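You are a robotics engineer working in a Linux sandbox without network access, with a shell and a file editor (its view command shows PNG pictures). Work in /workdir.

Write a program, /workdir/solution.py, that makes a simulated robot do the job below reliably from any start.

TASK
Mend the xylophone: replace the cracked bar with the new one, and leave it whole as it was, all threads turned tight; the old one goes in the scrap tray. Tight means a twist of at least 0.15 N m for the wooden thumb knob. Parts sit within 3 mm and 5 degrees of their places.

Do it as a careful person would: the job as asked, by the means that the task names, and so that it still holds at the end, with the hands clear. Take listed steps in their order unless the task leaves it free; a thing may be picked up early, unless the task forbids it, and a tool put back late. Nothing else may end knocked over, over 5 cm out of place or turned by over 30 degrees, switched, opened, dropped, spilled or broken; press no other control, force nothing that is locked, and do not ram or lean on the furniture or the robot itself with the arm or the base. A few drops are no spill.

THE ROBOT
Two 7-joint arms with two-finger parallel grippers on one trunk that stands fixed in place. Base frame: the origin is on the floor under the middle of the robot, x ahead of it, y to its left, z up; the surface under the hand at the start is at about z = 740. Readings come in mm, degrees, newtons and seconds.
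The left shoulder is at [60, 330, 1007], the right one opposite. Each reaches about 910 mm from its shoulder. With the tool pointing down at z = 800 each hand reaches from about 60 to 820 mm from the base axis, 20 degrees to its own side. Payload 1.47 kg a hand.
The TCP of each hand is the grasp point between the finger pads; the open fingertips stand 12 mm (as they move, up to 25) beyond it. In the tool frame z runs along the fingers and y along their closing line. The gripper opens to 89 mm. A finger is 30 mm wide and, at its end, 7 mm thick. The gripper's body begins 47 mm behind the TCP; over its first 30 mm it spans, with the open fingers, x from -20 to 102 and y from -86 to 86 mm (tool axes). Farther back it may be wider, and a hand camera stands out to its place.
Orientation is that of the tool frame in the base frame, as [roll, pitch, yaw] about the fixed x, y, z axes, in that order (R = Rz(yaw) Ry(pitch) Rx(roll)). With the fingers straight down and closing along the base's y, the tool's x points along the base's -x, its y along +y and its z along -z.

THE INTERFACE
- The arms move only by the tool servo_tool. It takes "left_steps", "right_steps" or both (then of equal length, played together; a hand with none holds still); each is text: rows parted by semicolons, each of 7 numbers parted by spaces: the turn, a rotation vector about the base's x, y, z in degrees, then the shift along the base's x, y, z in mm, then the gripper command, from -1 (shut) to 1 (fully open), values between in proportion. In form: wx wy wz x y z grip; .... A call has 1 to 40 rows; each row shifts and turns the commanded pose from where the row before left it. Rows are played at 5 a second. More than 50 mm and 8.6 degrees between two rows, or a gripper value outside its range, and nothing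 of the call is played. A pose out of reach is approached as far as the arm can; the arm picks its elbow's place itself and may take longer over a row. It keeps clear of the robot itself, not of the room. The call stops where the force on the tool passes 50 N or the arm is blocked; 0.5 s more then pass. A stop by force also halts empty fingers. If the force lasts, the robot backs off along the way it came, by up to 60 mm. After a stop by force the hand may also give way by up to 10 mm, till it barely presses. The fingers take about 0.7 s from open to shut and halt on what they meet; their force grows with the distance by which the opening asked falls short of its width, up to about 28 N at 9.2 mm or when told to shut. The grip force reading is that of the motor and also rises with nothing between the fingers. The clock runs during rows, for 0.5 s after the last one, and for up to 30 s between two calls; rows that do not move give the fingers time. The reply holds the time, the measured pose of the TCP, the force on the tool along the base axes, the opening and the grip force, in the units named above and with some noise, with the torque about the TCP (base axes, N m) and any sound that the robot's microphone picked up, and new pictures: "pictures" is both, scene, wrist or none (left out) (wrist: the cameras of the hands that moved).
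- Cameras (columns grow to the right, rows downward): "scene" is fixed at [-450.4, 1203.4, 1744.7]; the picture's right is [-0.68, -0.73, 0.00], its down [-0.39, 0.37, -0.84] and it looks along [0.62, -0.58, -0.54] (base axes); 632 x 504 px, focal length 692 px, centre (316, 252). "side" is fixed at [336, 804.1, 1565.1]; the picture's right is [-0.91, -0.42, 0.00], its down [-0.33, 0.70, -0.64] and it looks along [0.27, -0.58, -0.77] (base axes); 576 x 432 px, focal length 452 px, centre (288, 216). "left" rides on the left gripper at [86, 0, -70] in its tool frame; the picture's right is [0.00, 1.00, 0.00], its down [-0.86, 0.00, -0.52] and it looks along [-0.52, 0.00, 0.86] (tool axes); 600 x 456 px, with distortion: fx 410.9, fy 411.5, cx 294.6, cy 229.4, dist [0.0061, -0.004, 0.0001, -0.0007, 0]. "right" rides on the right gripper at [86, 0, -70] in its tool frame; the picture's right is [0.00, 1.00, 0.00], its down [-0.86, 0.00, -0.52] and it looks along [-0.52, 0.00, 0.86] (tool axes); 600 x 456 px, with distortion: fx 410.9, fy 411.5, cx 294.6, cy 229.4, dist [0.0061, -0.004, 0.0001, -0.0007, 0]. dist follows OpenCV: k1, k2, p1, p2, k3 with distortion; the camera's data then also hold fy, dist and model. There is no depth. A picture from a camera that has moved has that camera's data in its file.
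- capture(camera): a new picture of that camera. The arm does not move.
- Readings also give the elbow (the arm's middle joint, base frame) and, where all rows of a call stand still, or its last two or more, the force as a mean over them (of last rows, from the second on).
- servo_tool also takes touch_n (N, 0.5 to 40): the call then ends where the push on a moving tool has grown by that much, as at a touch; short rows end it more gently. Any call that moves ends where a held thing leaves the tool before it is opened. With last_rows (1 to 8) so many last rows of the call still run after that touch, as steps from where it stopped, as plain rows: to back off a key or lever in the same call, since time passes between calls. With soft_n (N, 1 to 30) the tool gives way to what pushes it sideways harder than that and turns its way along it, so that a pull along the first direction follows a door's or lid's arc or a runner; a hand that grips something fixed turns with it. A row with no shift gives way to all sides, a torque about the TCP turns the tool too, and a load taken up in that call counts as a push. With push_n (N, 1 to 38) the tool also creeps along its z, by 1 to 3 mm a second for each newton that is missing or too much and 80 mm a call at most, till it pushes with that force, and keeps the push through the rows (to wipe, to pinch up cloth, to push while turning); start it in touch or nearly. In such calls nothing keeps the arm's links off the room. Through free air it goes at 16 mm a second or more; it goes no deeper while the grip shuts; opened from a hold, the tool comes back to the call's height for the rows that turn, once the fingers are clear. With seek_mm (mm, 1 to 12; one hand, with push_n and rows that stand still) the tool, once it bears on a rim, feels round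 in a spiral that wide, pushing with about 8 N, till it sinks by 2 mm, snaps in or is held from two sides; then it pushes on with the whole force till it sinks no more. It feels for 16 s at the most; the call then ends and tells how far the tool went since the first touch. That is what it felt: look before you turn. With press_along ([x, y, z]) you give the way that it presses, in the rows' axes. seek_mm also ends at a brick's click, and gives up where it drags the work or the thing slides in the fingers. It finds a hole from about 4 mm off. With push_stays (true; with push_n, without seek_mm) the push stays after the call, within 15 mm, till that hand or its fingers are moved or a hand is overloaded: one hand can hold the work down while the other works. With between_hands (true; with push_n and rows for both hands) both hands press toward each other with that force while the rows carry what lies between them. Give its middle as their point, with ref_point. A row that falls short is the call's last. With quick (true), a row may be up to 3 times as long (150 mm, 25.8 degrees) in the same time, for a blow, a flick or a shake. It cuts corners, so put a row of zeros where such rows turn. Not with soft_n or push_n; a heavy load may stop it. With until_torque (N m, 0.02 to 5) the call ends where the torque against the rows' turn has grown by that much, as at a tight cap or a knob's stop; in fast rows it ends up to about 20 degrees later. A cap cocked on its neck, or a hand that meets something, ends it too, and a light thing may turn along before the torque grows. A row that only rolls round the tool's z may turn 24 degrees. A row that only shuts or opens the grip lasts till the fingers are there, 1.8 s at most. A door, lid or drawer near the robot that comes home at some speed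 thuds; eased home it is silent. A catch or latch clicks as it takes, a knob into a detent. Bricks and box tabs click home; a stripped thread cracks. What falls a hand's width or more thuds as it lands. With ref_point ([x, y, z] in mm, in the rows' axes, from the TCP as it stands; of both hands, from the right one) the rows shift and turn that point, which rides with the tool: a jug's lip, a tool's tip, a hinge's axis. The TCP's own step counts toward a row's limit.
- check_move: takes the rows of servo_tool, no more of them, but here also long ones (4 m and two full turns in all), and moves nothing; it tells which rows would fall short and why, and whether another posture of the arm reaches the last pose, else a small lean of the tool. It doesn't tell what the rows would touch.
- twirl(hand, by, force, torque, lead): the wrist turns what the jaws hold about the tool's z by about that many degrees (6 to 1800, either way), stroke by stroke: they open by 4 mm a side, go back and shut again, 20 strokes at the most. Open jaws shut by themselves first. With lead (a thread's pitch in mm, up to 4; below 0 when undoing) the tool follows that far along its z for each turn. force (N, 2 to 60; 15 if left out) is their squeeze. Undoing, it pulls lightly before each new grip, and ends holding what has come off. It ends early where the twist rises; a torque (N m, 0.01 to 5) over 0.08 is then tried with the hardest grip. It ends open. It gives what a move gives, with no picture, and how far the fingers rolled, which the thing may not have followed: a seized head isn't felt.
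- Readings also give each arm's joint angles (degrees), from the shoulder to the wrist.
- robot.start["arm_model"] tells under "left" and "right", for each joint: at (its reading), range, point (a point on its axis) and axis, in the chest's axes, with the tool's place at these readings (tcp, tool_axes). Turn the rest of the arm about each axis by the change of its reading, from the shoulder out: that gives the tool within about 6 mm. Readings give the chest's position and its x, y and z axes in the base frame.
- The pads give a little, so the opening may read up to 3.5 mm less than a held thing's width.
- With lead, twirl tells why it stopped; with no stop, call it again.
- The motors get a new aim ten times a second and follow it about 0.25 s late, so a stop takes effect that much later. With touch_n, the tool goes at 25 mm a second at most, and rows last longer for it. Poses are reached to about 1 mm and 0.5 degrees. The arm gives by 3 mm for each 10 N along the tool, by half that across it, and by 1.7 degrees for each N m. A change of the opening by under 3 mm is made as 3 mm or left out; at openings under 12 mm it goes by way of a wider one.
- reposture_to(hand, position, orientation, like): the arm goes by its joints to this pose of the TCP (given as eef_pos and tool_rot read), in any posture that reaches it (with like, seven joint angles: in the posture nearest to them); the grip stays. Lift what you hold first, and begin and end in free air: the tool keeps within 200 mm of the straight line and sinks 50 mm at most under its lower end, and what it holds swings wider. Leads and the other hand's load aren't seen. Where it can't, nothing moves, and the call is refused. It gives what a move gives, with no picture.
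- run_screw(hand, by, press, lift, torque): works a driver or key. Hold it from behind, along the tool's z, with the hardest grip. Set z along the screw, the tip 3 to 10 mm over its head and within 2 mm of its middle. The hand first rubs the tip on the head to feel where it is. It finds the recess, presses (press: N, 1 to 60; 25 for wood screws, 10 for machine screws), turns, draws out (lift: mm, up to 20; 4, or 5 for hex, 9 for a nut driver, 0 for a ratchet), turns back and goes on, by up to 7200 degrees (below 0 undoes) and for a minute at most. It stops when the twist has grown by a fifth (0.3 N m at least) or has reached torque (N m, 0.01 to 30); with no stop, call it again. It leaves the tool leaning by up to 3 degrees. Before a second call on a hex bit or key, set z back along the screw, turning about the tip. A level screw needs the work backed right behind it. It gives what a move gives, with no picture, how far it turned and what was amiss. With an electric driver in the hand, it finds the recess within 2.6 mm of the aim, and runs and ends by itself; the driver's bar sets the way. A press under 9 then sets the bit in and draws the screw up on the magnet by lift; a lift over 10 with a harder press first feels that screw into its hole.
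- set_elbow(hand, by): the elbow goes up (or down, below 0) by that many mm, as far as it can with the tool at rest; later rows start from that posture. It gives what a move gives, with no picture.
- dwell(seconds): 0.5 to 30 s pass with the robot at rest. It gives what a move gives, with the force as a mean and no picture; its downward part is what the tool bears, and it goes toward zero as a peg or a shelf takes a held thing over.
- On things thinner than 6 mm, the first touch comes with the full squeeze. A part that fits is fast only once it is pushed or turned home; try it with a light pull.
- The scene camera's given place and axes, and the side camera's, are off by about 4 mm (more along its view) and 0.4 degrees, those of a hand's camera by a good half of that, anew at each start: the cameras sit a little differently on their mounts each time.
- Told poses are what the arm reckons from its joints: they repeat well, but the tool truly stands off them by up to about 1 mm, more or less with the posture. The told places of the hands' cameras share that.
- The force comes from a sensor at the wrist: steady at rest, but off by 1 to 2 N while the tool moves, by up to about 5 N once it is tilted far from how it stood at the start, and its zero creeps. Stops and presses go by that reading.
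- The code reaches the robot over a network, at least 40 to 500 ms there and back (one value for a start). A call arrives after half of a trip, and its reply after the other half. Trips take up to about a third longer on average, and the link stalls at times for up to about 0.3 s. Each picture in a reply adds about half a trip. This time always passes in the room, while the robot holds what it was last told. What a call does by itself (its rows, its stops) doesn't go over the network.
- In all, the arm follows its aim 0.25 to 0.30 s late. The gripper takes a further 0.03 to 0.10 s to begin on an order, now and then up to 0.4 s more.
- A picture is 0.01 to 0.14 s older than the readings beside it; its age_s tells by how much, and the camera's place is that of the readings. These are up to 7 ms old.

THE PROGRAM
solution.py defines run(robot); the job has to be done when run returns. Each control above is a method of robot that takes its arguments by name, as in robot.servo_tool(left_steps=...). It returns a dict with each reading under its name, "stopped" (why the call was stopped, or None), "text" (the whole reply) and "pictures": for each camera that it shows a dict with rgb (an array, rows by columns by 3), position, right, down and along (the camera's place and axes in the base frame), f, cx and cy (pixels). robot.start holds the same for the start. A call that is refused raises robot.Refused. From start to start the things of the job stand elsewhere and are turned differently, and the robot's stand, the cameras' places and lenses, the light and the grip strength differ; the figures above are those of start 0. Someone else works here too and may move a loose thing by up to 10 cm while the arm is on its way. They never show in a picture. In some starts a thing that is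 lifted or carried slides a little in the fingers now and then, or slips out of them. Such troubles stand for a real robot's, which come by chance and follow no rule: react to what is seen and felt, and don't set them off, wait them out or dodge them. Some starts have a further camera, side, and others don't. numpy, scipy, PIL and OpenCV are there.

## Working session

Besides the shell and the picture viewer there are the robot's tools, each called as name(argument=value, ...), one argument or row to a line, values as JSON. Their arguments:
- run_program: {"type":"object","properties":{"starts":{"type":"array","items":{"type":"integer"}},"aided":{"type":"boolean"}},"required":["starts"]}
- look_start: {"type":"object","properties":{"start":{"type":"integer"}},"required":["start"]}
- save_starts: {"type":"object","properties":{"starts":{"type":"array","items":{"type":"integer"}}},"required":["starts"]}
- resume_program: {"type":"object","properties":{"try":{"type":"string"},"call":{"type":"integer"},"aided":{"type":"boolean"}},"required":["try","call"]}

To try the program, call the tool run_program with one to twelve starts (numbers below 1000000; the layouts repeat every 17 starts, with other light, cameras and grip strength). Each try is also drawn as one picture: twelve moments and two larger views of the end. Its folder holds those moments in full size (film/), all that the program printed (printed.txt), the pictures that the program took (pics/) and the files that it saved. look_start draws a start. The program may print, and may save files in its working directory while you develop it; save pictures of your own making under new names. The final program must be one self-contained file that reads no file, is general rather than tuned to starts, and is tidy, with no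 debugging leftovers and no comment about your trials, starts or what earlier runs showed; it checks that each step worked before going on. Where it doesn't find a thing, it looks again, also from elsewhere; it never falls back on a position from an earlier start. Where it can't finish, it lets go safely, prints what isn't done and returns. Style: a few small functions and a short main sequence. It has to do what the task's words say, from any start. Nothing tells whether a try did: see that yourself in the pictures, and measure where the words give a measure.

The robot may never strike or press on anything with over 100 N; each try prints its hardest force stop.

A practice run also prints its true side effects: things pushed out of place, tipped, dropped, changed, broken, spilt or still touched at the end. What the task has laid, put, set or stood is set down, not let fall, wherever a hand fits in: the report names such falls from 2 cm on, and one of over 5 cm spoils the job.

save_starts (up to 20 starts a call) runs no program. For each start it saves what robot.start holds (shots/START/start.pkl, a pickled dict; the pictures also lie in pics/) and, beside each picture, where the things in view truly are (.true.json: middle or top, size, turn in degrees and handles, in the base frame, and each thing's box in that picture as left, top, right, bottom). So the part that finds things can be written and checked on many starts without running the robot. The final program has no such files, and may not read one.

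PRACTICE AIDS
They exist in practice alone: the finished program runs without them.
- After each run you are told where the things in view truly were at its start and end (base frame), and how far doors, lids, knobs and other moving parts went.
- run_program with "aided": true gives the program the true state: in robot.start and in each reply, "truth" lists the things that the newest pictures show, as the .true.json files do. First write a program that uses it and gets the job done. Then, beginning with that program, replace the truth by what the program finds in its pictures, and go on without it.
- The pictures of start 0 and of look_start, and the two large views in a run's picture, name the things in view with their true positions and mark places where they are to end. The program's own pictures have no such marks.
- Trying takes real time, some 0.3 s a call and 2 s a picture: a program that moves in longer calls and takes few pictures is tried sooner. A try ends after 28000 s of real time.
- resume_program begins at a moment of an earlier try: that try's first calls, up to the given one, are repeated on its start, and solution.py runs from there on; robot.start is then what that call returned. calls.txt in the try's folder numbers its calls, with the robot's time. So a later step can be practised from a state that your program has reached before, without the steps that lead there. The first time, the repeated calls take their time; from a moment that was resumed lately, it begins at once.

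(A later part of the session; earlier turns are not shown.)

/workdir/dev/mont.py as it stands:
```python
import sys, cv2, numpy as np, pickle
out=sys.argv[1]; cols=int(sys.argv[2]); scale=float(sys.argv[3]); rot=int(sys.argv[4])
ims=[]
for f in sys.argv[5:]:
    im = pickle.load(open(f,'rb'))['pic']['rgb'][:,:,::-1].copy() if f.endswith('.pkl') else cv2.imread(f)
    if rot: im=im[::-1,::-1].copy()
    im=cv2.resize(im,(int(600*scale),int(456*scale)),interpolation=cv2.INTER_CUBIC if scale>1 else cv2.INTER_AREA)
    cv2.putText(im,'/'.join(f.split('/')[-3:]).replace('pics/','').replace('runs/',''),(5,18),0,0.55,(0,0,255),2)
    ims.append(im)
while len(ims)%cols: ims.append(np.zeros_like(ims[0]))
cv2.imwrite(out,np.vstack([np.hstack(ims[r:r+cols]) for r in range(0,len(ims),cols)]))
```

View /workdir/runs/049_start223/film.png

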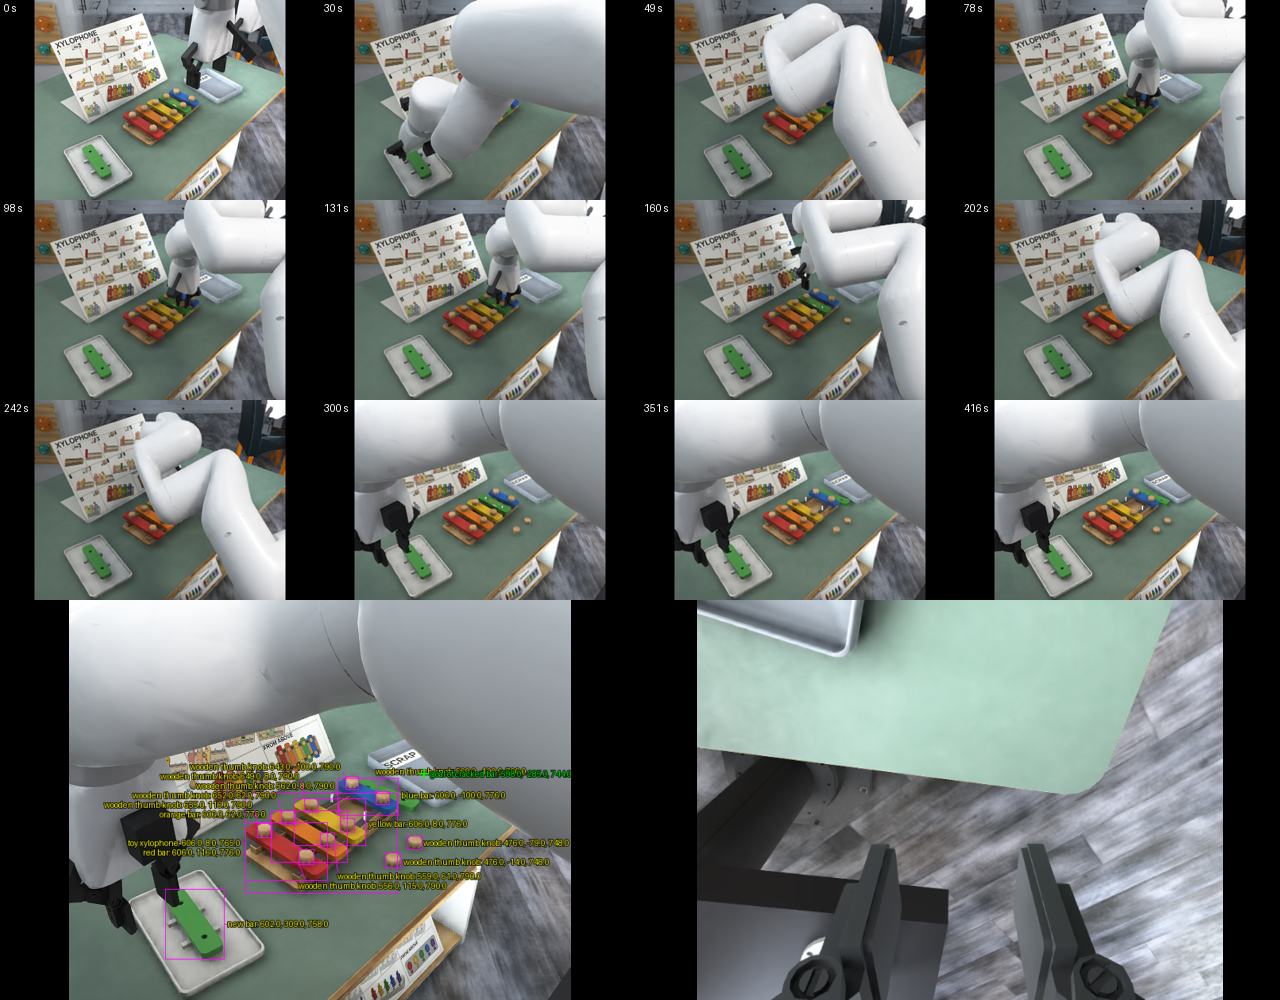

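```bash
cd /workdir; sed -n 1,470p dev/main.py
```

```text
"""Mend the xylophone: undo the two knobs of the cracked green bar, scrap it, fit the new bar,
and screw the knobs tight again.

Lengths are in mm and angles in degrees. A pose is (x, y, z, roll, pitch, yaw) in the base frame.
A bar's own x runs along it. A hand with all angles zero points down, its camera on the far side.
"""
from collections import namedtuple
from contextlib import suppress

import cv2
import numpy as np
from scipy.optimize import least_squares
from scipy.spatial.transform import Rotation

TABLE = 740.0
BAR_WIDTH, BAR_HEIGHT, BAR_PITCH, BAR_LEVEL = 34.0, 12.0, 54.0, TABLE + 36
STUD_X = 40.3                       # from the middle of the green bar
KNOB_WIDTH = 24.5
THREAD_PITCH, THREAD_LENGTH = 1.0, 6.0
SEATED, TIGHT = 0.1, 0.18           # N m; the twist of a knob on its seat, and the one asked for with a margin
FINGER = 25.0                       # the nearly shut fingertips stand so far beyond the TCP
KNOB_GRIP = FINGER + 2              # TCP over a knob's foot
STROKE = 288.0                      # one wrist stroke: eight of a knob's ten facets
REACH = 705.0                       # shoulder to the point WRIST behind the TCP, with a margin
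WRIST = 247.0
PLAIN_POSTURE = [-15, -15, 0, 120, 0, 75, -15]
CARRY = BAR_LEVEL + 30              # the underside of a carried thing clears the knobs
OVERHEAD = 27.0                     # the lean that brings the camera right over what the fingers point at
HIGH_OVERHEAD = 200.0, 20.0         # the same from farther off: the distance and the lean
SLANT = 28.0                        # the most that the hand rolls without its body meeting a knob

# A colour is a stretch in the plane (log R/G, log B/G), from glaring to shaded.
COLOURS = {
    "red": [(0.5, -0.02), (1.1, -0.08)],
    "orange": [(0.36, -0.4), (0.62, -0.85)],
    "yellow": [(0.12, -0.55), (0.18, -1.3)],
    "green": [(-0.27, -0.32), (-0.6, -0.68)],
    "blue": [(-0.22, 0.26), (-0.7, 0.62)],
    "wood": [(0.13, -0.24), (0.32, -0.48)],
    "grey": [(-0.08, 0.07), (0.03, -0.02)],
    "table": [(-0.14, -0.12), (-0.2, -0.18)],
}

# Every thing is one or more slabs with round corners, placed along its own y.
Slab = namedtuple("Slab", "colour y length width height corner holes", defaults=[()])
SOUND_BARS = [Slab(colour, slot * BAR_PITCH, length, BAR_WIDTH, BAR_HEIGHT, 8) for colour, slot, length
              in [("red", 3, 172), ("orange", 2, 161), ("yellow", 1, 150), ("blue", -1, 128)]]
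GREEN_BAR = [Slab("green", 0, 139, BAR_WIDTH, BAR_HEIGHT, 8)]
HOLED_BAR = [GREEN_BAR[0]._replace(holes=(-STUD_X, STUD_X))]
FLAT_OR_ON_EDGE = GREEN_BAR + [GREEN_BAR[0]._replace(width=BAR_HEIGHT, corner=2)]
KNOB = [Slab("wood", 0, KNOB_WIDTH, KNOB_WIDTH, 9, KNOB_WIDTH / 2)]
TRAY = [Slab("grey", 0, 210, 150, 25, 12)]
FRAME = [Slab("wood", BAR_PITCH, 135, 290, 30, 8)]
FINGERS = [Slab(None, side * 27, 30, 19, 42, 1) for side in (1, -1)]     # open round a knob, up to the bars' height


class Unfinished(Exception):
    """A step of the job could not be done."""


# ---------------------------------------------------------------- geometry

def turn(roll=0.0, pitch=0.0, yaw=0.0):
    return Rotation.from_euler("xyz", [roll, pitch, yaw], degrees=True)


def place(pose, points):
    """Points of a thing, in the base frame."""
    return turn(*pose[3:]).apply(points) + pose[:3]


def local(pose, points):
    """Points of the base frame, in a thing's own."""
    return turn(*pose[3:]).inv().apply(np.reshape(points, (-1, 3)) - pose[:3]).reshape(np.shape(points))


def beside(pose, x=0.0, y=0.0, z=0.0):
    return np.array([*place(pose, [x, y, z]), *pose[3:]])


def level(position, z, yaw=0.0, lean=0.0):
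    return np.array([position[0], position[1], z, 0, -lean, yaw])


def upright(pose):
    return level(pose, pose[2], pose[5])


def raised(pose, height):
    return pose + [0, 0, height, 0, 0, 0]


def apart(one, other):
    return np.hypot(*np.subtract(one[:2], other[:2]))


def outside(slab, x, y):
    """Signed distance from a slab's outline."""
    dx = np.abs(x) - slab.length / 2 + slab.corner
    dy = np.abs(y - slab.y) - slab.width / 2 + slab.corner
    return np.hypot(np.maximum(dx, 0), np.maximum(dy, 0)) + np.minimum(np.maximum(dx, dy), 0) - slab.corner


def outline(slab):
    """Points round a slab at its middle height, about 2 mm apart, and their outward normals."""
    a, b = slab.length / 2 - slab.corner, slab.width / 2 - slab.corner
    rows = [(x, y, angle + 90 * quarter) for quarter, (x, y) in enumerate([(a, b), (-a, b), (-a, -b), (a, -b)])
            for angle in range(5, 90, 10)]
    rows += [(x, y, 90 * np.sign(y)) for x in np.arange(1 - a, a, 2) for y in (b, -b)]
    rows += [(x, y, 90 - 90 * np.sign(x)) for y in np.arange(1 - b, b, 2) for x in (a, -a)]
    x, y, angle = np.array(rows).T
    normals = np.stack([np.cos(np.radians(angle)), np.sin(np.radians(angle)), 0 * x], -1)
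    return np.stack([x, y + slab.y, 0 * x], -1) + slab.corner * normals, normals


# ---------------------------------------------------------------- seeing

def colour_cast(hues):
    """How far the camera and the light shift all hues, judged by the pale green of the table."""
    red, blue = hues[..., 0], hues[..., 1]
    table = hues[(np.abs(red + blue + 0.28) < 0.12) & (np.abs(red - blue) < 0.35)]
    return np.median(table, axis=0) - np.float32(COLOURS["table"][0]) if len(table) > red.size / 20 else 0


class View:
    """A picture as (log R/G, log B/G, log G), with its camera. `mount` corrects the told camera pose."""

    def __init__(self, picture, mount=np.zeros(6)):
        logs = np.log(cv2.GaussianBlur(picture["rgb"].astype(np.float32), (0, 0), 0.7) + 12)
        hues = logs[..., [0, 2]] - logs[..., [1]]
        self.image = np.dstack([hues - colour_cast(hues), logs[..., 1]])
        self.axes = np.array([picture["right"], picture["down"], picture["along"]])
        self.position = np.array(picture["position"])
        self.focus = np.array([picture["f"], picture.get("fy", picture["f"])])
        self.centre = np.array([picture["cx"], picture["cy"]])
        self.dist = picture.get("dist", np.zeros(5))
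        self.mount = mount

    def pixels(self, points):
        seen = place(self.mount, (points.reshape(-1, 3) - self.position) @ self.axes.T)
        x, y = np.clip(seen[:, :2] / np.maximum(seen[:, 2:], 1e-3), -1.5, 1.5).T
        k1, k2, p1, p2, k3 = self.dist
        r2 = x * x + y * y
        radial = 1 + r2 * (k1 + r2 * (k2 + r2 * k3))
        bent = np.stack([x * radial + 2 * p1 * x * y + p2 * (r2 + 2 * x * x),
                         y * radial + 2 * p2 * x * y + p1 * (r2 + 2 * y * y)], -1)
        return (bent * self.focus + self.centre).reshape(*points.shape[:-1], 2)

    def sample(self, pixels):
        """The image at a 2-D array of pixels; NaN outside the picture."""
        return cv2.remap(self.image, pixels.astype(np.float32), None, cv2.INTER_LINEAR, borderValue=[np.nan] * 3)

    def hide(self, points):
        """Blank out what lies behind a body with these corners."""
        hull = cv2.convexHull(self.pixels(points).astype(np.int32))
        self.image[cv2.fillConvexPoly(np.zeros(self.image.shape[:2], np.uint8), hull, 1) > 0] = np.nan

    def from_above(self, middle, radius, cell):
        """A square grid of points on the level of `middle`, and what is seen at them."""
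        span = int(radius / cell)
        x, y = np.mgrid[-span:span + 1, -span:span + 1] * cell
        points = np.dstack([x, y, 0 * x]) + middle[:3]
        return points, self.sample(self.pixels(points))


def likeness(samples, colour):
    """1 where the colour is met, 0 where it is not, NaN where nothing is seen."""
    pale, deep = np.array(COLOURS[colour], np.float32)
    share = np.clip((samples[..., :2] - pale) @ (deep - pale) / np.sum((deep - pale) ** 2), 0, 1)
    miss = np.linalg.norm(samples[..., :2] - pale - share[..., None] * (deep - pale), axis=-1)
    return np.clip((0.12 + 0.2 * share * np.linalg.norm(deep - pale) - miss) / 0.06, 0, 1)


def match(view, thing, slabs, middle, radius):
    """The place near `middle` where the picture looks most like these slabs: a pose and a score up to 1."""
    size = max(np.hypot(slab.length / 2, abs(slab.y) + slab.width / 2) for slab in slabs) + 20
    cell = max(2.0, (size + radius) / 100)
    points, seen = view.from_above(level(middle, thing.z), size + radius, cell)
    allowed = (np.linalg.norm(points[..., :2] - middle[:2], axis=-1) <= radius) & thing.possible(points)
    u, v = np.mgrid[-int(size / cell):int(size / cell) + 1, -int(size / cell):int(size / cell) + 1] * cell
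    inner = [2 * likeness(seen, slab.colour) - 1 for slab in slabs]
    outer = [2 * likeness(seen, thing.ground) - 1 if thing.ground else -met for met in inner]

    def mean(met, part):
        return np.maximum(cv2.filter2D(np.nan_to_num(met), -1, (part / part.sum()).astype(np.float32)), 0)

    found = []
    for yaw in thing.yaws:
        c, s = np.cos(np.radians(yaw)), np.sin(np.radians(yaw))
        gaps = [outside(slab, c * u + s * v, c * v - s * u) for slab in slabs]
        score = allowed * np.mean([np.sqrt(mean(within, gap < 0) * mean(around, (gap > cell) & (gap < cell + 10)))
                                   for gap, within, around in zip(gaps, inner, outer)], axis=0)
        at = np.unravel_index(score.argmax(), score.shape)
        found.append((np.array([*points[at], 0, 0, yaw]), score[at]))
    return max(found, key=lambda each: each[1])


def scan(view, pose, points, normals, reach, colour):
    """Seek an edge along each normal: the end of `colour`, or with none a step into the dark.

    Returns the points and normals that have one, its pixels, and its normals in the picture.
    """
    at = view.pixels(place(pose, points))
    along = view.pixels(place(pose, points + np.cross([0, 0, 0.1], normals))) - at
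    across = along[:, ::-1] * [1, -1] / (np.linalg.norm(along, axis=1, keepdims=True) + 1e-9)
    scale = np.sum(across * (view.pixels(place(pose, points + normals)) - at), axis=1)
    across *= np.sign(scale)[:, None]
    width = int(np.clip(reach * np.median(np.abs(scale)), 3, 40)) + 4
    steps = np.arange(-width, width + 1)
    profile = view.sample(at[:, None] + steps[:, None] * across[:, None])
    inner, change = profile[:, :-4], profile[:, 4:] - profile[:, :-4]
    step = np.linalg.norm(change[..., :2], axis=-1) if colour else np.maximum(-change[..., 2], 0)
    gain = np.nan_to_num(step * likeness(inner, colour) if colour else step)
    peak = gain.argmax(axis=1)
    near = np.clip(peak, 2, gain.shape[1] - 3)[:, None] + np.arange(-2, 3)
    weight = np.take_along_axis(step, near, 1) ** 4 + 1e-12
    shift = np.sum(weight * steps[near + 2], axis=1) / weight.sum(axis=1)
    good = (gain.max(axis=1) > 0.1) & (peak == near[:, 2]) & np.isfinite(shift)
    return points[good], normals[good], (at + shift[:, None] * across)[good], across[good]


def edges(view, slabs, pose, reach):
    """Scan the slabs' silhouettes and the rims of their holes."""
    found = []
    for slab in slabs:
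        points, normals = outline(slab)
        facing = np.sum((local(pose, view.position) - points) * normals, axis=1) > 0
        points[:, 2] = np.where(facing, -1, 1) * slab.height / 2
        found.append(scan(view, pose, points, normals, reach, slab.colour))
        for x in slab.holes:
            points, normals = outline(Slab(None, slab.y, 7.5, 7.5, 0, 3.75))
            found.append(scan(view, pose, points + [x, 0, slab.height / 2 - 0.9], -normals, min(reach, 3), None))
    return [np.concatenate(column) for column in zip(*found)]


def fit(views, slabs, pose, freedom, mount_freedom=0.0):
    """Fit the pose, and the camera's mount if it is free, to the edges; freedoms are expected errors.

    Returns the pose, the mount and the support: the edge points met, in the worst view and direction.
    """
    start = np.concatenate([pose, views[0].mount, [0]])
    spread = np.concatenate([freedom, np.broadcast_to(mount_freedom, 6), [0.2]])
    guess = np.zeros(13)

    def misses(guess):
        state = start + guess * spread
        for view, (points, _, pixels, across) in zip(views, seen):
            view.mount = state[6:12]
            yield np.sum((view.pixels(place(state[:6], points)) - pixels) * across, axis=1) + state[12]

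    def cost(guess):
        miss = 0.5 * np.concatenate(list(misses(guess))) / noise
        return np.concatenate([miss / np.hypot(1, miss), guess])

    for reach, noise in ((2 * freedom[0], 8), (9, 5), (5, 2.5), (2.5, 1), (1.5, 0.6), (1.5, 0.6)):
        seen = [edges(view, slabs, (start + guess * spread)[:6], reach) for view in views]
        guess = least_squares(cost, guess, max_nfev=20).x
    support = min(np.sum(normals[np.abs(miss) < 1.5, :2] ** 2, axis=0).min()
                  for miss, (_, normals, _, _) in zip(misses(guess), seen))
    state = start + guess * spread
    return state[:6], state[6:12], support


class Thing:
    """Something to be found: its shape, where it was last seen, and where it cannot be."""

    def __init__(self, name, slabs, z, yaws, least_score, freedom, ground=None):
        self.name, self.slabs, self.z, self.yaws, self.ground = name, slabs, z, yaws, ground
        self.least_score, self.freedom = least_score, freedom
        self.pose, self.extent, self.far_limit, self.not_near = None, slabs, np.inf, []

    def covers(self, points, margin):
        x, y, _ = np.moveaxis(local(upright(self.pose), points), -1, 0)
        return np.min([outside(slab, x, y) for slab in self.extent], axis=0) < margin

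    def possible(self, points):
        taken = [other.covers(points, margin) for other, margin in self.not_near if other.pose is not None]
        return ~np.any([points[..., 0] > self.far_limit, *taken], axis=0)

    def spot(self, views):
        """A rough pose from pictures of the whole table, or None."""
        pose, score = max((match(view, self, self.slabs, [550, 0], 700) for view in views), key=lambda each: each[1])
        return pose if score > self.least_score else None

    def measure(self, view, near):
        """An exact pose from a close picture, or None."""
        pose, score = match(view, self, self.slabs, near, 130)
        if score < self.least_score:
            return None
        pose, _, support = fit([view], self.slabs, pose, self.freedom)
        return pose if support > 8 else None


class Bar(Thing):
    """A green bar. A fallen one may lie aslant, or stand on its edge; that one is placed only roughly."""

    def __init__(self, name):
        super().__init__(name, GREEN_BAR, TABLE + 25, range(-90, 90, 6), 0.4, [8, 8, 15, 0.3, 3, 4])

    def aslant(self, view, rough):
        """The best of several fits that start from different rolls."""
        starts = [fit([view], HOLED_BAR, rough + [0, 0, 0, roll, 0, 0], self.freedom) for roll in (0, 20, -20, 40, -40)]
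        fits = [fit([view], HOLED_BAR, pose, [8, 8, 15, 10, 3, 4]) for pose, _, _ in starts]
        return max(starts[:1] + fits, key=lambda each: each[2] - abs(each[0][3]) / 2)

    def measure(self, view, near):
        rough, score = match(view, self, FLAT_OR_ON_EDGE, near, 130)
        if score < self.least_score / 2:
            return None
        pose, _, support = fit([view], self.slabs, rough, self.freedom)
        if support < 27:
            pose, _, support = self.aslant(view, rough)
        if support > 18 and abs(pose[3]) < 60:
            return pose
        return rough + [0, 0, 0, 90, 0, 0] if score > self.least_score else None


# ---------------------------------------------------------------- moving

class Hand:
    """One arm with its gripper and its camera."""

    def __init__(self, robot, side):
        self.robot, self.side, self.reply = robot, side, robot.start
        self.jaws, self.mount = 1.0, np.zeros(6)
        model = robot.start["arm_model"][side]
        self.shoulder = np.add(robot.start["chest position"], model["point"][0])
        self.wrist_sense = -np.sign(np.dot(model["axis"][6], model["tool_axes"][2]))

    def read(self, name):
        return np.array(self.reply[f"{self.side}_{name}"], float)

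    @property
    def pose(self):
        angles = (turn(*self.read("tool_rot")) * turn(roll=180)).as_euler("xyz", degrees=True)
        return np.concatenate([self.read("eef_pos"), angles])

    @property
    def wound(self):
        """How far the wrist is turned from the middle of its range, counted like yaw."""
        return self.wrist_sense * self.read("joint angles")[6]

    def wound_to(self, pose, angle):
        """The pose, with the yaw at which the wrist is wound so far."""
        return np.array([*pose[:5], self.pose[5] - self.wound + angle])

    def swing_to(self, yaw):
        """The turn to that yaw that keeps the wrist in its range."""
        return (yaw - self.pose[5] + self.wound + 180) % 360 - 180 - self.wound

    def shortfall(self, pose):
        return np.linalg.norm(place(pose, [0, 0, WRIST]) - self.shoulder) - REACH

    def within_reach(self, pose):
        inward = np.array([*(self.shoulder - pose[:3])[:2], 0, 0, 0, 0]) / apart(self.shoulder, pose)
        nearer = (pose + step * inward for step in range(0, 900, 3))
        return next((each for each in nearer if self.shortfall(each) < 0), pose)

    def carrying(self, held, goal):
        """The hand's pose that brings a thing, held at one pose, to another."""
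        rotation = turn(*goal[3:]) * turn(*held[3:]).inv() * turn(*self.pose[3:])
        return np.array([*place(goal, local(held, self.pose[:3])), *rotation.as_euler("xyz", degrees=True)])

    @property
    def laden(self):
        return self.jaws == -1 and self.read("opening") > 5

    def holds(self, width):
        return self.laden and abs(self.read("opening") - width) < 3.5

    def look(self, picture=None):
        """The hand camera's view, without the fingers."""
        view = View(picture or self.robot.capture(camera=self.side)["pictures"][self.side], self.mount)
        half = self.read("opening") / 2
        tip = FINGER + 3 - 12 * (half / 44.5) ** 2
        section = [(half - 2, -tip), (half + 10, -tip), (half + 24, 30), (half - 2, 30)]
        for side in (1, -1):
            view.hide(place(self.pose, [(x, side * y, z) for x in (-17, 17) for y, z in section]))
        return view

    def row(self, turning=(0, 0, 0), shift=(0, 0, 0)):
        return [*turning, *shift, self.jaws]

    def jaw_rows(self, opening):
        self.jaws = opening / 44.5 - 1
        return [self.row()]

    def rise_rows(self, height, pace=25.0):
        count = int(abs(height) / pace) + 1
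        return [self.row(shift=(0, 0, height / count))] * count

    def spin_rows(self, angle, pace=23.5, lead=0.0):
        count = int(abs(angle) / pace) + 1
        return [self.row((0, 0, angle / count), (0, 0, lead * angle / 360 / count))] * count

    def play(self, rows, still=1, **limits):
        """Run the rows and then some at rest; False if a touch, a twist or a force ended them early."""
        rows = rows + [self.row()] * still
        for first in range(0, len(rows), 40):
            steps = "; ".join(" ".join(f"{value:.3f}" for value in row) for row in rows[first:first + 40])
            self.reply = self.robot.servo_tool(**{f"{self.side}_steps": steps}, **limits)
            if self.reply["stopped"]:
                if "left the tool" in self.reply["stopped"]:
                    print(f"A part slipped out of the {self.side} hand.")
                return False
        return True

    def open_to(self, opening):
        self.play(self.jaw_rows(opening), still=0)

    def shut(self):
        self.open_to(0)

    def go(self, goal, pace=40.0):
        """Move in a straight line."""
        start = self.pose
        way = np.array([*(goal - start)[:5], self.swing_to(goal[5])])
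        count = int(max(np.linalg.norm(way[:3]) / pace, np.linalg.norm(way[3:]) / 7.5)) + 1
        turns = [turn(*(start + way * step / count)[3:]) for step in range(count + 1)]
        self.play([self.row((after * before.inv()).as_rotvec(degrees=True), way[:3] / count)
                   for before, after in zip(turns, turns[1:])])

    def settle(self, goal):
        """Go there, and mend what the arm stands off by; False if it does not get there."""
        for _ in range(3):
            self.go(goal)
            if apart(self.pose, goal) < 0.7:
                break
        return apart(self.pose, goal) < 1.5

    def feel(self, goal):
        """Creep straight to the goal, or till something resists; returns the way that is left."""
        way = goal[:3] - self.pose[:3]
        count = int(np.linalg.norm(way) / 2.5) + 1
        self.play([self.row(shift=way / count)] * count, still=0, touch_n=3)
        return np.linalg.norm(goal[:3] - self.pose[:3])

    def feel_level(self, z):
        """Creep down or up to that height."""
        return self.feel(level(self.pose, z))

    def clear(self, z=TABLE + 120):
        if self.pose[2] < z - 3:
            self.play(self.rise_rows(z - self.pose[2]))

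    def let_go(self, opening=40.0):
        self.open_to(opening)
        self.clear()

    def hover(self, target, height, lean=0.0):
        """Point the fingers at the target from that far off, and look."""
        goal = self.within_reach(beside(level(target, target[2], target[5], lean), z=height))
        self.clear(min(goal[2], TABLE + 120))
        self.go(goal)
        return self.look()

    def rest(self):
        self.clear()
        self.go(level(self.shoulder + [400, np.sign(self.shoulder[1]) * 100, 0], TABLE + 260, self.pose[5]))

    def unwind(self):
        """Stand aside, and take the plain elbow-up posture that leaves room at every joint."""
        self.rest()
        with suppress(self.robot.Refused):
            self.reply = self.robot.reposture_to(hand=self.side, position=self.pose[:3].tolist(),
                                                 orientation=[180, 0, 0], like=PLAIN_POSTURE)


# ---------------------------------------------------------------- finding
```

```bash
cd /workdir; sed -n 470,915p dev/main.py
```

```text
def places_to_look(hand, thing):
    """Where the thing was; then where the fixed cameras see it; then where the hand sees it from high up."""
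    yield thing.pose
    for camera in sorted(set(hand.robot.start["pictures"]) - {"left", "right"}):
        yield thing.spot([View(hand.robot.capture(camera=camera)["pictures"][camera])])
    if hand.jaws > -1:
        hand.open_to(89)
    for y in np.sign(hand.shoulder[1]) * np.arange(-250, 700, 220):
        hand.clear(TABLE + 320)
        yield thing.spot([hand.hover(level([600, y], TABLE), 340, lean=20)])


def find(hand, thing, height=100.0, lean=0.0):
    """Measure the thing's pose from right above it."""
    if hand.jaws > -1 and abs(hand.read("joint angles")[0]) > 110:
        hand.unwind()
    for near in places_to_look(hand, thing):
        for _ in range(3):
            if near is None:
                break
            last, near = near, thing.measure(hand.hover(near, height, lean), near)
            if near is not None and apart(near, last) < 20:
                thing.pose = near
                return near
    raise Unfinished(f"the {thing.name} was not found")


def calibrate(hand, xylophone):
    """Learn how the hand's camera sits on its mount, from three sides of the xylophone."""
    hand.unwind()
    for _ in range(3):
        middle = find(hand, xylophone, 120)
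        views = [hand.hover(middle + [0, 0, 0, 0, 0, yaw], 110) for yaw in (70, -70, 0)]
        pose, mount, support = fit(views, SOUND_BARS, middle, [8, 8, 0.5, 0.1, 0.1, 4], [3, 3, 4, 0.4, 0.4, 0.4])
        if support > 15:
            xylophone.pose, hand.mount = pose, mount
            return
    raise Unfinished(f"the {hand.side} camera's pictures do not agree")


def bare_table(view, middle):
    """A 2 mm grid of points round `middle`, their distances from it, and 1 where the bare table is seen."""
    points, seen = view.from_above(middle, 200, 2.0)
    bare = cv2.medianBlur((likeness(seen, "table") > 0.5).astype(np.uint8), 5)
    return points, np.linalg.norm(points - middle[:3], axis=-1), bare


def free_spot(hand, wish):
    """The point of the bare table nearest to `wish` that has room for a knob and the fingers."""
    hand.open_to(89)
    points, distance, bare = bare_table(hand.hover(level(wish, TABLE), *HIGH_OVERHEAD), level(wish, TABLE))
    room = 2.0 * cv2.distanceTransform(bare, cv2.DIST_L2, 5)
    return points.reshape(-1, 3)[np.argmin(distance + 10 * np.maximum(50 - room, 0))]


def clutter_round(view, knob):
    """The points of other things that lie where the fingers would turn round a knob."""
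    points, distance, bare = bare_table(view, level(knob, BAR_LEVEL))
    return points[(bare == 0) & (distance > 18) & (distance < 42)]


# ---------------------------------------------------------------- bars

def bar_grip(bar, lean=0.0, deeper=0.0):
    """The hand's pose on a bar's middle, with the fingers' lowest corner just over its underside."""
    tips = place(bar, [0, 0, 1.5 - BAR_HEIGHT / 2 + 15 * np.sin(np.radians(lean)) - deeper])
    angles = (turn(*bar[3:]) * turn(pitch=-lean)).as_euler("xyz", degrees=True)
    return beside(np.array([*tips, *angles]), z=FINGER)


def least_lean(hand, bars):
    """The least lean with which the hand reaches a bar at all these poses."""
    return next((lean for lean in range(0, 30, 2)
                 if all(hand.shortfall(bar_grip(bar, lean)) < 0 for bar in bars)), 30)


def grip_bar(hand, bar, lean=0.0, deeper=0.0):
    """Take hold of a bar and of nothing else; `deeper` lets the fingers sink on till they touch.

    Where they find no room to follow a fallen bar's roll, they take it upright, by feel.
    """
    roll = abs(bar[3])
    hand.open_to(40 + min(roll, SLANT) / 8)
    if roll < SLANT and hand.settle(bar_grip(bar, lean, -30)) and hand.feel(bar_grip(bar, lean, deeper)) < deeper + 4:
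        idle = hand.read("ft_force")[2]
        hand.shut()
        if hand.read("ft_force")[2] - idle > 1.5:       # the closing fingers reach farther, and press
            hand.play(hand.rise_rows(2))
    elif roll > 10:
        return grip_bar(hand, level(bar, TABLE + 50, bar[5]), lean, deeper=45)
    return hand.laden and hand.read("opening") < BAR_WIDTH + 3


def lift_bar(hand):
    """Raise the gripped bar over the knobs; False if there is none, or it sticks or slips away."""
    flat = hand.holds(BAR_WIDTH) and abs(hand.pose[3]) < 5
    return hand.laden and hand.feel_level(CARRY + FINGER + (3 if flat else 25)) < 5 and hand.laden


def lay_bar(hand, goal, lean=0.0):
    """Carry the held bar on a level and set it down; held on edge, it is tipped so as to come to lie flat."""
    on_edge = hand.read("opening") < BAR_WIDTH - 4
    grip = bar_grip(goal + [0, 0, 0, 35 * on_edge, 0, 0], lean)
    hand.go(raised(grip, hand.pose[2] - grip[2]), pace=25)
    if hand.laden:
        hand.feel_level(grip[2] - 8)
    if hand.laden and on_edge:
        hand.open_to(BAR_HEIGHT + 5)
        hand.go(beside(hand.pose, z=45), pace=5)


def leave_bar(hand, bar):
    """Let go. Set down or lost, the bar is to be sought under the hand."""
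    bar.pose = level(hand.pose, bar.z, hand.pose[5])
    hand.let_go()


def seat_bar(hand, xylophone, offset):
    """Line the held bar's holes up with the studs by eye, and lower it; `offset` is its place in the hand."""
    holes = np.array([[-STUD_X, 0, 0], [STUD_X, 0, 0]])
    held = beside(hand.pose, *offset)
    for _ in range(5):
        if hand.holds(BAR_WIDTH):
            hand.go(hand.carrying(held, raised(xylophone.pose, CARRY + BAR_HEIGHT / 2 - BAR_LEVEL)), pace=25)
        if not hand.holds(BAR_WIDTH):
            return False
        view = hand.look()
        held, _, support = fit([view], HOLED_BAR, beside(hand.pose, *offset), [4, 1, 4, 0.3, 3, 1])
        slot = xylophone.measure(view, xylophone.pose)
        if slot is None or support < 8:
            return False
        offset, xylophone.pose = local(hand.pose, held[:3]), slot
        miss = np.abs(place(held, holes) - place(slot, holes))[:, :2].max()
        if miss < 0.7:
            break
    return miss < 2 and hand.feel(raised(hand.pose, slot[2] - held[2] - 3)) < 6


# ---------------------------------------------------------------- knobs

def knob_grip(xylophone, x):
    """The hand's pose on the seated knob at x."""
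    foot = place(xylophone.pose, [x, 0, BAR_HEIGHT / 2])
    return level(foot, foot[2] + KNOB_GRIP)


def regrip(hand, pose):
    """Open the fingers round the knob, and wind the wrist to that pose."""
    hand.play(hand.jaw_rows(35) + hand.spin_rows(hand.swing_to(pose[5])))
    hand.go(pose)


def bears_pull(hand, rows, idle):
    """Run the rows, then rise little by little; True as soon as a thread holds against it."""
    for first in (rows, [], [], []):
        hand.play(first + hand.rise_rows(2.5), still=3)
        if hand.read("ft_force")[2] - idle < -1.5:
            return True
    return False


def unscrew(hand, grip):
    """Turn a knob off its stud; True when it ends loose in the fingers."""
    grip = hand.wound_to(grip, -STROKE / 2)
    hand.open_to(35)
    if not hand.settle(raised(grip, 28)) or hand.feel_level(grip[2]) > 3:
        return False
    for stroke in range(1, 14):
        idle = hand.read("ft_force")[2]
        threaded = bears_pull(hand, hand.jaw_rows(0) + hand.spin_rows(STROKE, lead=THREAD_PITCH), idle)
        if not threaded or not hand.holds(KNOB_WIDTH):
            return hand.holds(KNOB_WIDTH)
        regrip(hand, raised(grip, min(stroke * THREAD_PITCH * STROKE / 360, THREAD_LENGTH)))
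    return False


def stand_knob(hand, spot):
    """Carry the held knob to a spot on the table and set it down."""
    hand.clear(CARRY + KNOB_GRIP)
    hand.go(level(spot, hand.pose[2], hand.pose[5]), pace=25)
    if hand.holds(KNOB_WIDTH):
        hand.feel_level(TABLE + KNOB_GRIP - 2)
    hand.let_go()


def pinch_knob(hand, grip):
    """Feel down round a knob on the table, and shut the fingers; True if they have it."""
    hand.open_to(36)
    if hand.settle(level(grip, CARRY + KNOB_GRIP, grip[5])) and hand.feel_level(TABLE + KNOB_GRIP) < 3:
        hand.shut()
    return hand.holds(KNOB_WIDTH)


def roomiest_grip(knob, clutter):
    """The hand's place and yaw on a knob, off its middle if need be, that keep the fingers clear of the clutter."""
    def cost(grip):
        x, y, _ = local(grip, clutter).T
        return sum(np.exp(-outside(finger, x, y) / 2).sum() for finger in FINGERS) + apart(grip, knob)

    return min((beside(level(knob, knob[2], yaw), x) for yaw in range(-90, 90, 5) for x in range(-11, 12)), key=cost)


def pick_knob(hand, knob):
    """Take a knob off the table, pinching it crosswise first so that it sits on the wrist's axis.

    Where the fingers have no room to turn round it, it is only moved to a free spot.
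    """
    pose = knob.pose
    clutter = clutter_round(hand.hover(pose, *HIGH_OVERHEAD), pose)
    if len(clutter) > 5:
        grip, spot = roomiest_grip(pose, clutter), free_spot(hand, pose)
        if pinch_knob(hand, grip):
            stand_knob(hand, spot + (grip - pose)[:3])
            knob.pose = level(spot, knob.z)
    elif pinch_knob(hand, level(pose, TABLE, -90)):
        hand.play(hand.jaw_rows(35) + hand.spin_rows(90))
        hand.shut()
    return hand.holds(KNOB_WIDTH)


def start_thread(hand, xylophone, x):
    """Press the held knob on the stud at x and give it a first stroke; True once it has caught."""
    for nudge in ((0, 0), (0, 0), (2, 0), (-2, 0), (0, 2), (0, -2)):
        find(hand, xylophone, CARRY + KNOB_GRIP - BAR_LEVEL)
        start = hand.wound_to(beside(knob_grip(xylophone, x), *nudge, THREAD_LENGTH), STROKE / 2)
        if not hand.settle(raised(start, 18)) or not hand.holds(KNOB_WIDTH):
            return False
        idle = hand.read("ft_force")[2]
        hand.feel_level(start[2] - 5)
        stroke = hand.rise_rows(-2) + hand.spin_rows(-STROKE, lead=THREAD_PITCH) + hand.rise_rows(2)
        if bears_pull(hand, stroke, idle):
            return True
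    return False


def tighten(hand):
    """Turn the seated knob on as far as the pads take it; True if it then stands the full twist."""
    regrip(hand, hand.wound_to(hand.pose, 90))
    hand.shut()
    hand.play(hand.spin_rows(-90, pace=3))
    hand.open_to(35)
    idle = hand.read("torque")[2]
    hand.shut()
    missing = max(TIGHT - (hand.read("torque")[2] - idle), 0.02)
    return not hand.play(hand.spin_rows(-60, pace=3), until_torque=missing) and hand.holds(KNOB_WIDTH)


def screw_down(hand, grip):
    """Run the started knob down its stud to the pose `grip`; True if it is tight, and not before its seat."""
    grip = hand.wound_to(level(hand.pose, grip[2]), STROKE / 2)
    left = THREAD_LENGTH - THREAD_PITCH * STROKE / 360
    for _ in range(14):
        regrip(hand, raised(grip, max(left, 0)))
        hand.shut()
        easy = hand.play(hand.spin_rows(-STROKE, lead=THREAD_PITCH), until_torque=SEATED)
        left -= THREAD_PITCH * hand.swing_to(grip[5]) / 360
        if not easy and tighten(hand):
            return left < 1.5
    return False


# ---------------------------------------------------------------- the job

class Job:
    """The left hand does the work; the right one scraps the cracked bar where it reaches better."""

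    def __init__(self, robot):
        self.robot, self.left, self.right = robot, Hand(robot, "left"), Hand(robot, "right")
        self.xylophone = Thing("xylophone", SOUND_BARS, BAR_LEVEL, range(-40, 41, 4), 0.15, [8, 8, 0.1, 0.05, 0.05, 4])
        self.xylophone.extent = SOUND_BARS + FRAME
        self.new, self.old = Bar("new bar"), Bar("cracked bar")
        self.tray = Thing("scrap tray", TRAY, TABLE + 12, range(-90, 90, 6), 0.45, [10, 10, 1, 0.1, 0.1, 5], "table")
        self.knobs = {x: Thing("knob", KNOB, TABLE + 8, [0], 0.6, [4, 4, 0.1, 0.1, 0.1, 0.1])
                      for x in (-STUD_X, STUD_X)}
        self.new.not_near, self.old.not_near = [(self.old, 15)], [(self.new, 15)]
        self.tray.not_near = [(self.new, 70)]
        for x, knob in self.knobs.items():
            knob.not_near = [(self.xylophone, 4), (self.knobs[-x], 5)]
        self.slid = np.zeros(6)

    def survey(self):
        """Find the things, and keep every search clear of the card behind the xylophone."""
        views = [hand.look(self.robot.start["pictures"][hand.side]) for hand in (self.left, self.right)]
        views.append(View(self.robot.start["pictures"]["scene"]))
        self.xylophone.pose = self.xylophone.spot(views)
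        self.right.rest()
        calibrate(self.left, self.xylophone)
        self.old.pose = self.xylophone.pose
        for thing in (self.new, self.old, self.tray, *self.knobs.values()):
            thing.far_limit = self.xylophone.pose[0] + 125
        self.new.pose = self.new.spot(views)
        find(self.left, self.new, lean=OVERHEAD)
        self.tray.pose = self.tray.spot(views)

    def slide(self, shift):
        """Slide the xylophone over the table by its yellow bar."""
        yellow = beside(self.xylophone.pose, y=BAR_PITCH)
        if grip_bar(self.left, yellow, least_lean(self.left, [yellow, yellow + shift])):
            self.left.go(self.left.pose + shift, pace=4)
            self.xylophone.pose = self.xylophone.pose + shift
            self.slid += shift
        self.left.let_go()

    def draw_near(self):
        """Measure the xylophone, and slide it nearer if its far stud is out of reach."""
        for _ in range(4):
            far = beside(find(self.left, self.xylophone), x=STUD_X, z=50)
            if self.left.shortfall(far) < 3:
                return
            self.slide(self.left.within_reach(far) - far)
        raise Unfinished("the xylophone is out of reach")

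    def slide_back(self):
        for _ in range(3):
            if self.slid.any():
                find(self.left, self.xylophone)
                self.slide(-self.slid)

    def take_off_knob(self, x):
        """Unscrew the knob at x and stand it on the table before the xylophone."""
        hand, knob = self.left, self.knobs[x]
        for _ in range(3):
            self.draw_near()
            spot = free_spot(hand, place(self.xylophone.pose, [-130, 0.8 * x, 0]))
            self.draw_near()
            if unscrew(hand, knob_grip(self.xylophone, x)):
                stand_knob(hand, spot)
                knob.pose = level(spot, knob.z)
                find(hand, knob)
                return
            hand.let_go(35)
        raise Unfinished("a knob of the cracked bar does not come off")

    def on_studs(self, bar):
        return (np.abs(bar - self.xylophone.pose) < [4, 3, 7, 10, 7, 4]).all()

    def scrap_place(self, hand):
        """Where this hand lays the cracked bar: in the tray's middle, or as far toward itself as there is room."""
        middle = level(self.tray.pose, TABLE + 10, self.tray.pose[5])
        if hand.shortfall(bar_grip(middle)) < 0:
            return middle
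        return beside(middle, *np.sign(local(middle, hand.shoulder)) * [18, 25, 0])

    def scrapping_hand(self):
        """The hand that reaches both the cracked bar and the tray with the least lean, made ready."""
        self.old.pose = find(self.left, self.xylophone)
        if self.tray.pose is not None:
            left, right = (least_lean(hand, [self.old.pose, self.scrap_place(hand)])
                           for hand in (self.left, self.right))
            if left <= right:
                return self.left
        self.left.rest()
        calibrate(self.right, self.xylophone)
        return self.right

    def scrap_old_bar(self):
        hand, old = self.scrapping_hand(), self.old
        for _ in range(7):
            hand.open_to(89)
            find(hand, self.tray, 220, lean=20)
            pose, deeper = find(hand, old, lean=OVERHEAD), 5
            if self.tray.covers(place(pose, outline(*GREEN_BAR)[0]), -2).all():
                return self.right.rest()
            if self.on_studs(pose):
                pose, deeper = self.xylophone.pose, 0
            goal = self.scrap_place(hand)
            lean = least_lean(hand, [pose if abs(pose[3]) < SLANT else upright(pose), goal])
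            if grip_bar(hand, pose, lean, deeper) and lift_bar(hand):
                lay_bar(hand, goal, lean)
            leave_bar(hand, old)
        raise Unfinished("the cracked bar does not get into the tray")

    def fit_new_bar(self):
        """Put the new bar on the studs; if it is held badly, it goes back to its place and is taken anew."""
        hand, new, home = self.left, self.new, self.new.pose
        for _ in range(7):
            self.draw_near()
            pose = find(hand, new, lean=OVERHEAD)
            if self.on_studs(pose):
                return
            if grip_bar(hand, pose, deeper=5):
                offset = local(hand.pose, pose[:3])
                if lift_bar(hand) and not seat_bar(hand, self.xylophone, offset) and lift_bar(hand):
                    lay_bar(hand, home)
            leave_bar(hand, new)
        raise Unfinished("the new bar does not go onto its studs")

    def uncover(self, knob):
        """Find a knob on the table; where it may lie under the ends of the bars, slide the xylophone off it."""
        with suppress(Unfinished):
            if not self.xylophone.covers(find(self.left, knob, *HIGH_OVERHEAD)[:3], 16):
                return
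        if self.slid[0] < 15:
            find(self.left, self.xylophone)
            self.slide(level([25, 0], 0))
        find(self.left, knob, *HIGH_OVERHEAD)

    def put_on_knob(self, x):
        """Screw the knob of the stud at x on again, tight."""
        hand, knob = self.left, self.knobs[x]
        for _ in range(8):
            hand.unwind()
            self.draw_near()
            self.uncover(knob)
            if pick_knob(hand, knob) and start_thread(hand, self.xylophone, x):
                knob.pose = None
                tight = screw_down(hand, knob_grip(self.xylophone, x))
                hand.let_go(35)
                if tight:
                    return
                self.take_off_knob(x)
            elif hand.holds(KNOB_WIDTH):
                stand_knob(hand, knob.pose)
            else:
                hand.let_go()
        raise Unfinished("a knob does not go onto its stud")

    def withdraw(self):
        """Set down whatever is still held, and take the hands clear."""
        for hand in (self.left, self.right):
            if hand.jaws == -1:
                hand.feel_level(TABLE + FINGER)
                hand.open_to(hand.read("opening") + 6)
            hand.rest()


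def run(robot):
    job = Job(robot)
    steps = [("finding the parts", job.survey),
             ("taking the near knob off", lambda: job.take_off_knob(-STUD_X)),
             ("taking the far knob off", lambda: job.take_off_knob(STUD_X)),
             ("scrapping the cracked bar", job.scrap_old_bar),
             ("fitting the new bar", job.fit_new_bar),
             ("screwing the far knob tight", lambda: job.put_on_knob(STUD_X)),
             ("screwing the near knob tight", lambda: job.put_on_knob(-STUD_X)),
             ("putting the xylophone back in its place", job.slide_back)]
    try:
        while steps:
            steps[0][1]()
            steps.pop(0)
        print("The xylophone is mended.")
    except (Unfinished, robot.Refused) as trouble:
        print(f"Stopped: {trouble}. Not done: {', '.join(name for name, _ in steps)}.")
    job.withdraw()
```

```bash
cd /workdir; python3 dev/mont.py /tmp/m.png 4 0.55 1 $(ls runs/049_start223/pics/*_right.png | tail -16); cat dev/e_resc.py; cat dev/build.sh; ls runs/049_start223/film
```

```text
def run(robot):
    robot = _Proxy(robot); job = Job(robot); h = job.left
    h.jaws = 40 / 44.5 - 1
    job.xylophone.pose = np.array([653.5, 34.5, 776, 0, 0, 0])
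    calibrate(h, job.xylophone)
    job.slid = np.array([-21., 10, 0, 0, 0, 0])
    for x, k in job.knobs.items():
        k.pose = level(place(job.xylophone.pose, [-130, 0.8 * x, 0]), k.z); k.far_limit = job.xylophone.pose[0] + 145
    try:
        job.put_on_knob(STUD_X); print('far done')
        job.put_on_knob(-STUD_X); print('near done')
        job.slide_back()
    except Unfinished as e:
        print(e)
    job.withdraw()
cd /workdir; cat dev/main.py dev/harness.py $1 > solution.py; python3 -c "import ast;ast.parse(open('solution.py').read())"
00_0s.png
01_30s.png
02_49s.png
03_78s.png
04_98s.png
05_131s.png
06_160s.png
07_202s.png
08_242s.png
09_300s.png
10_351s.png
11_416s.png
```

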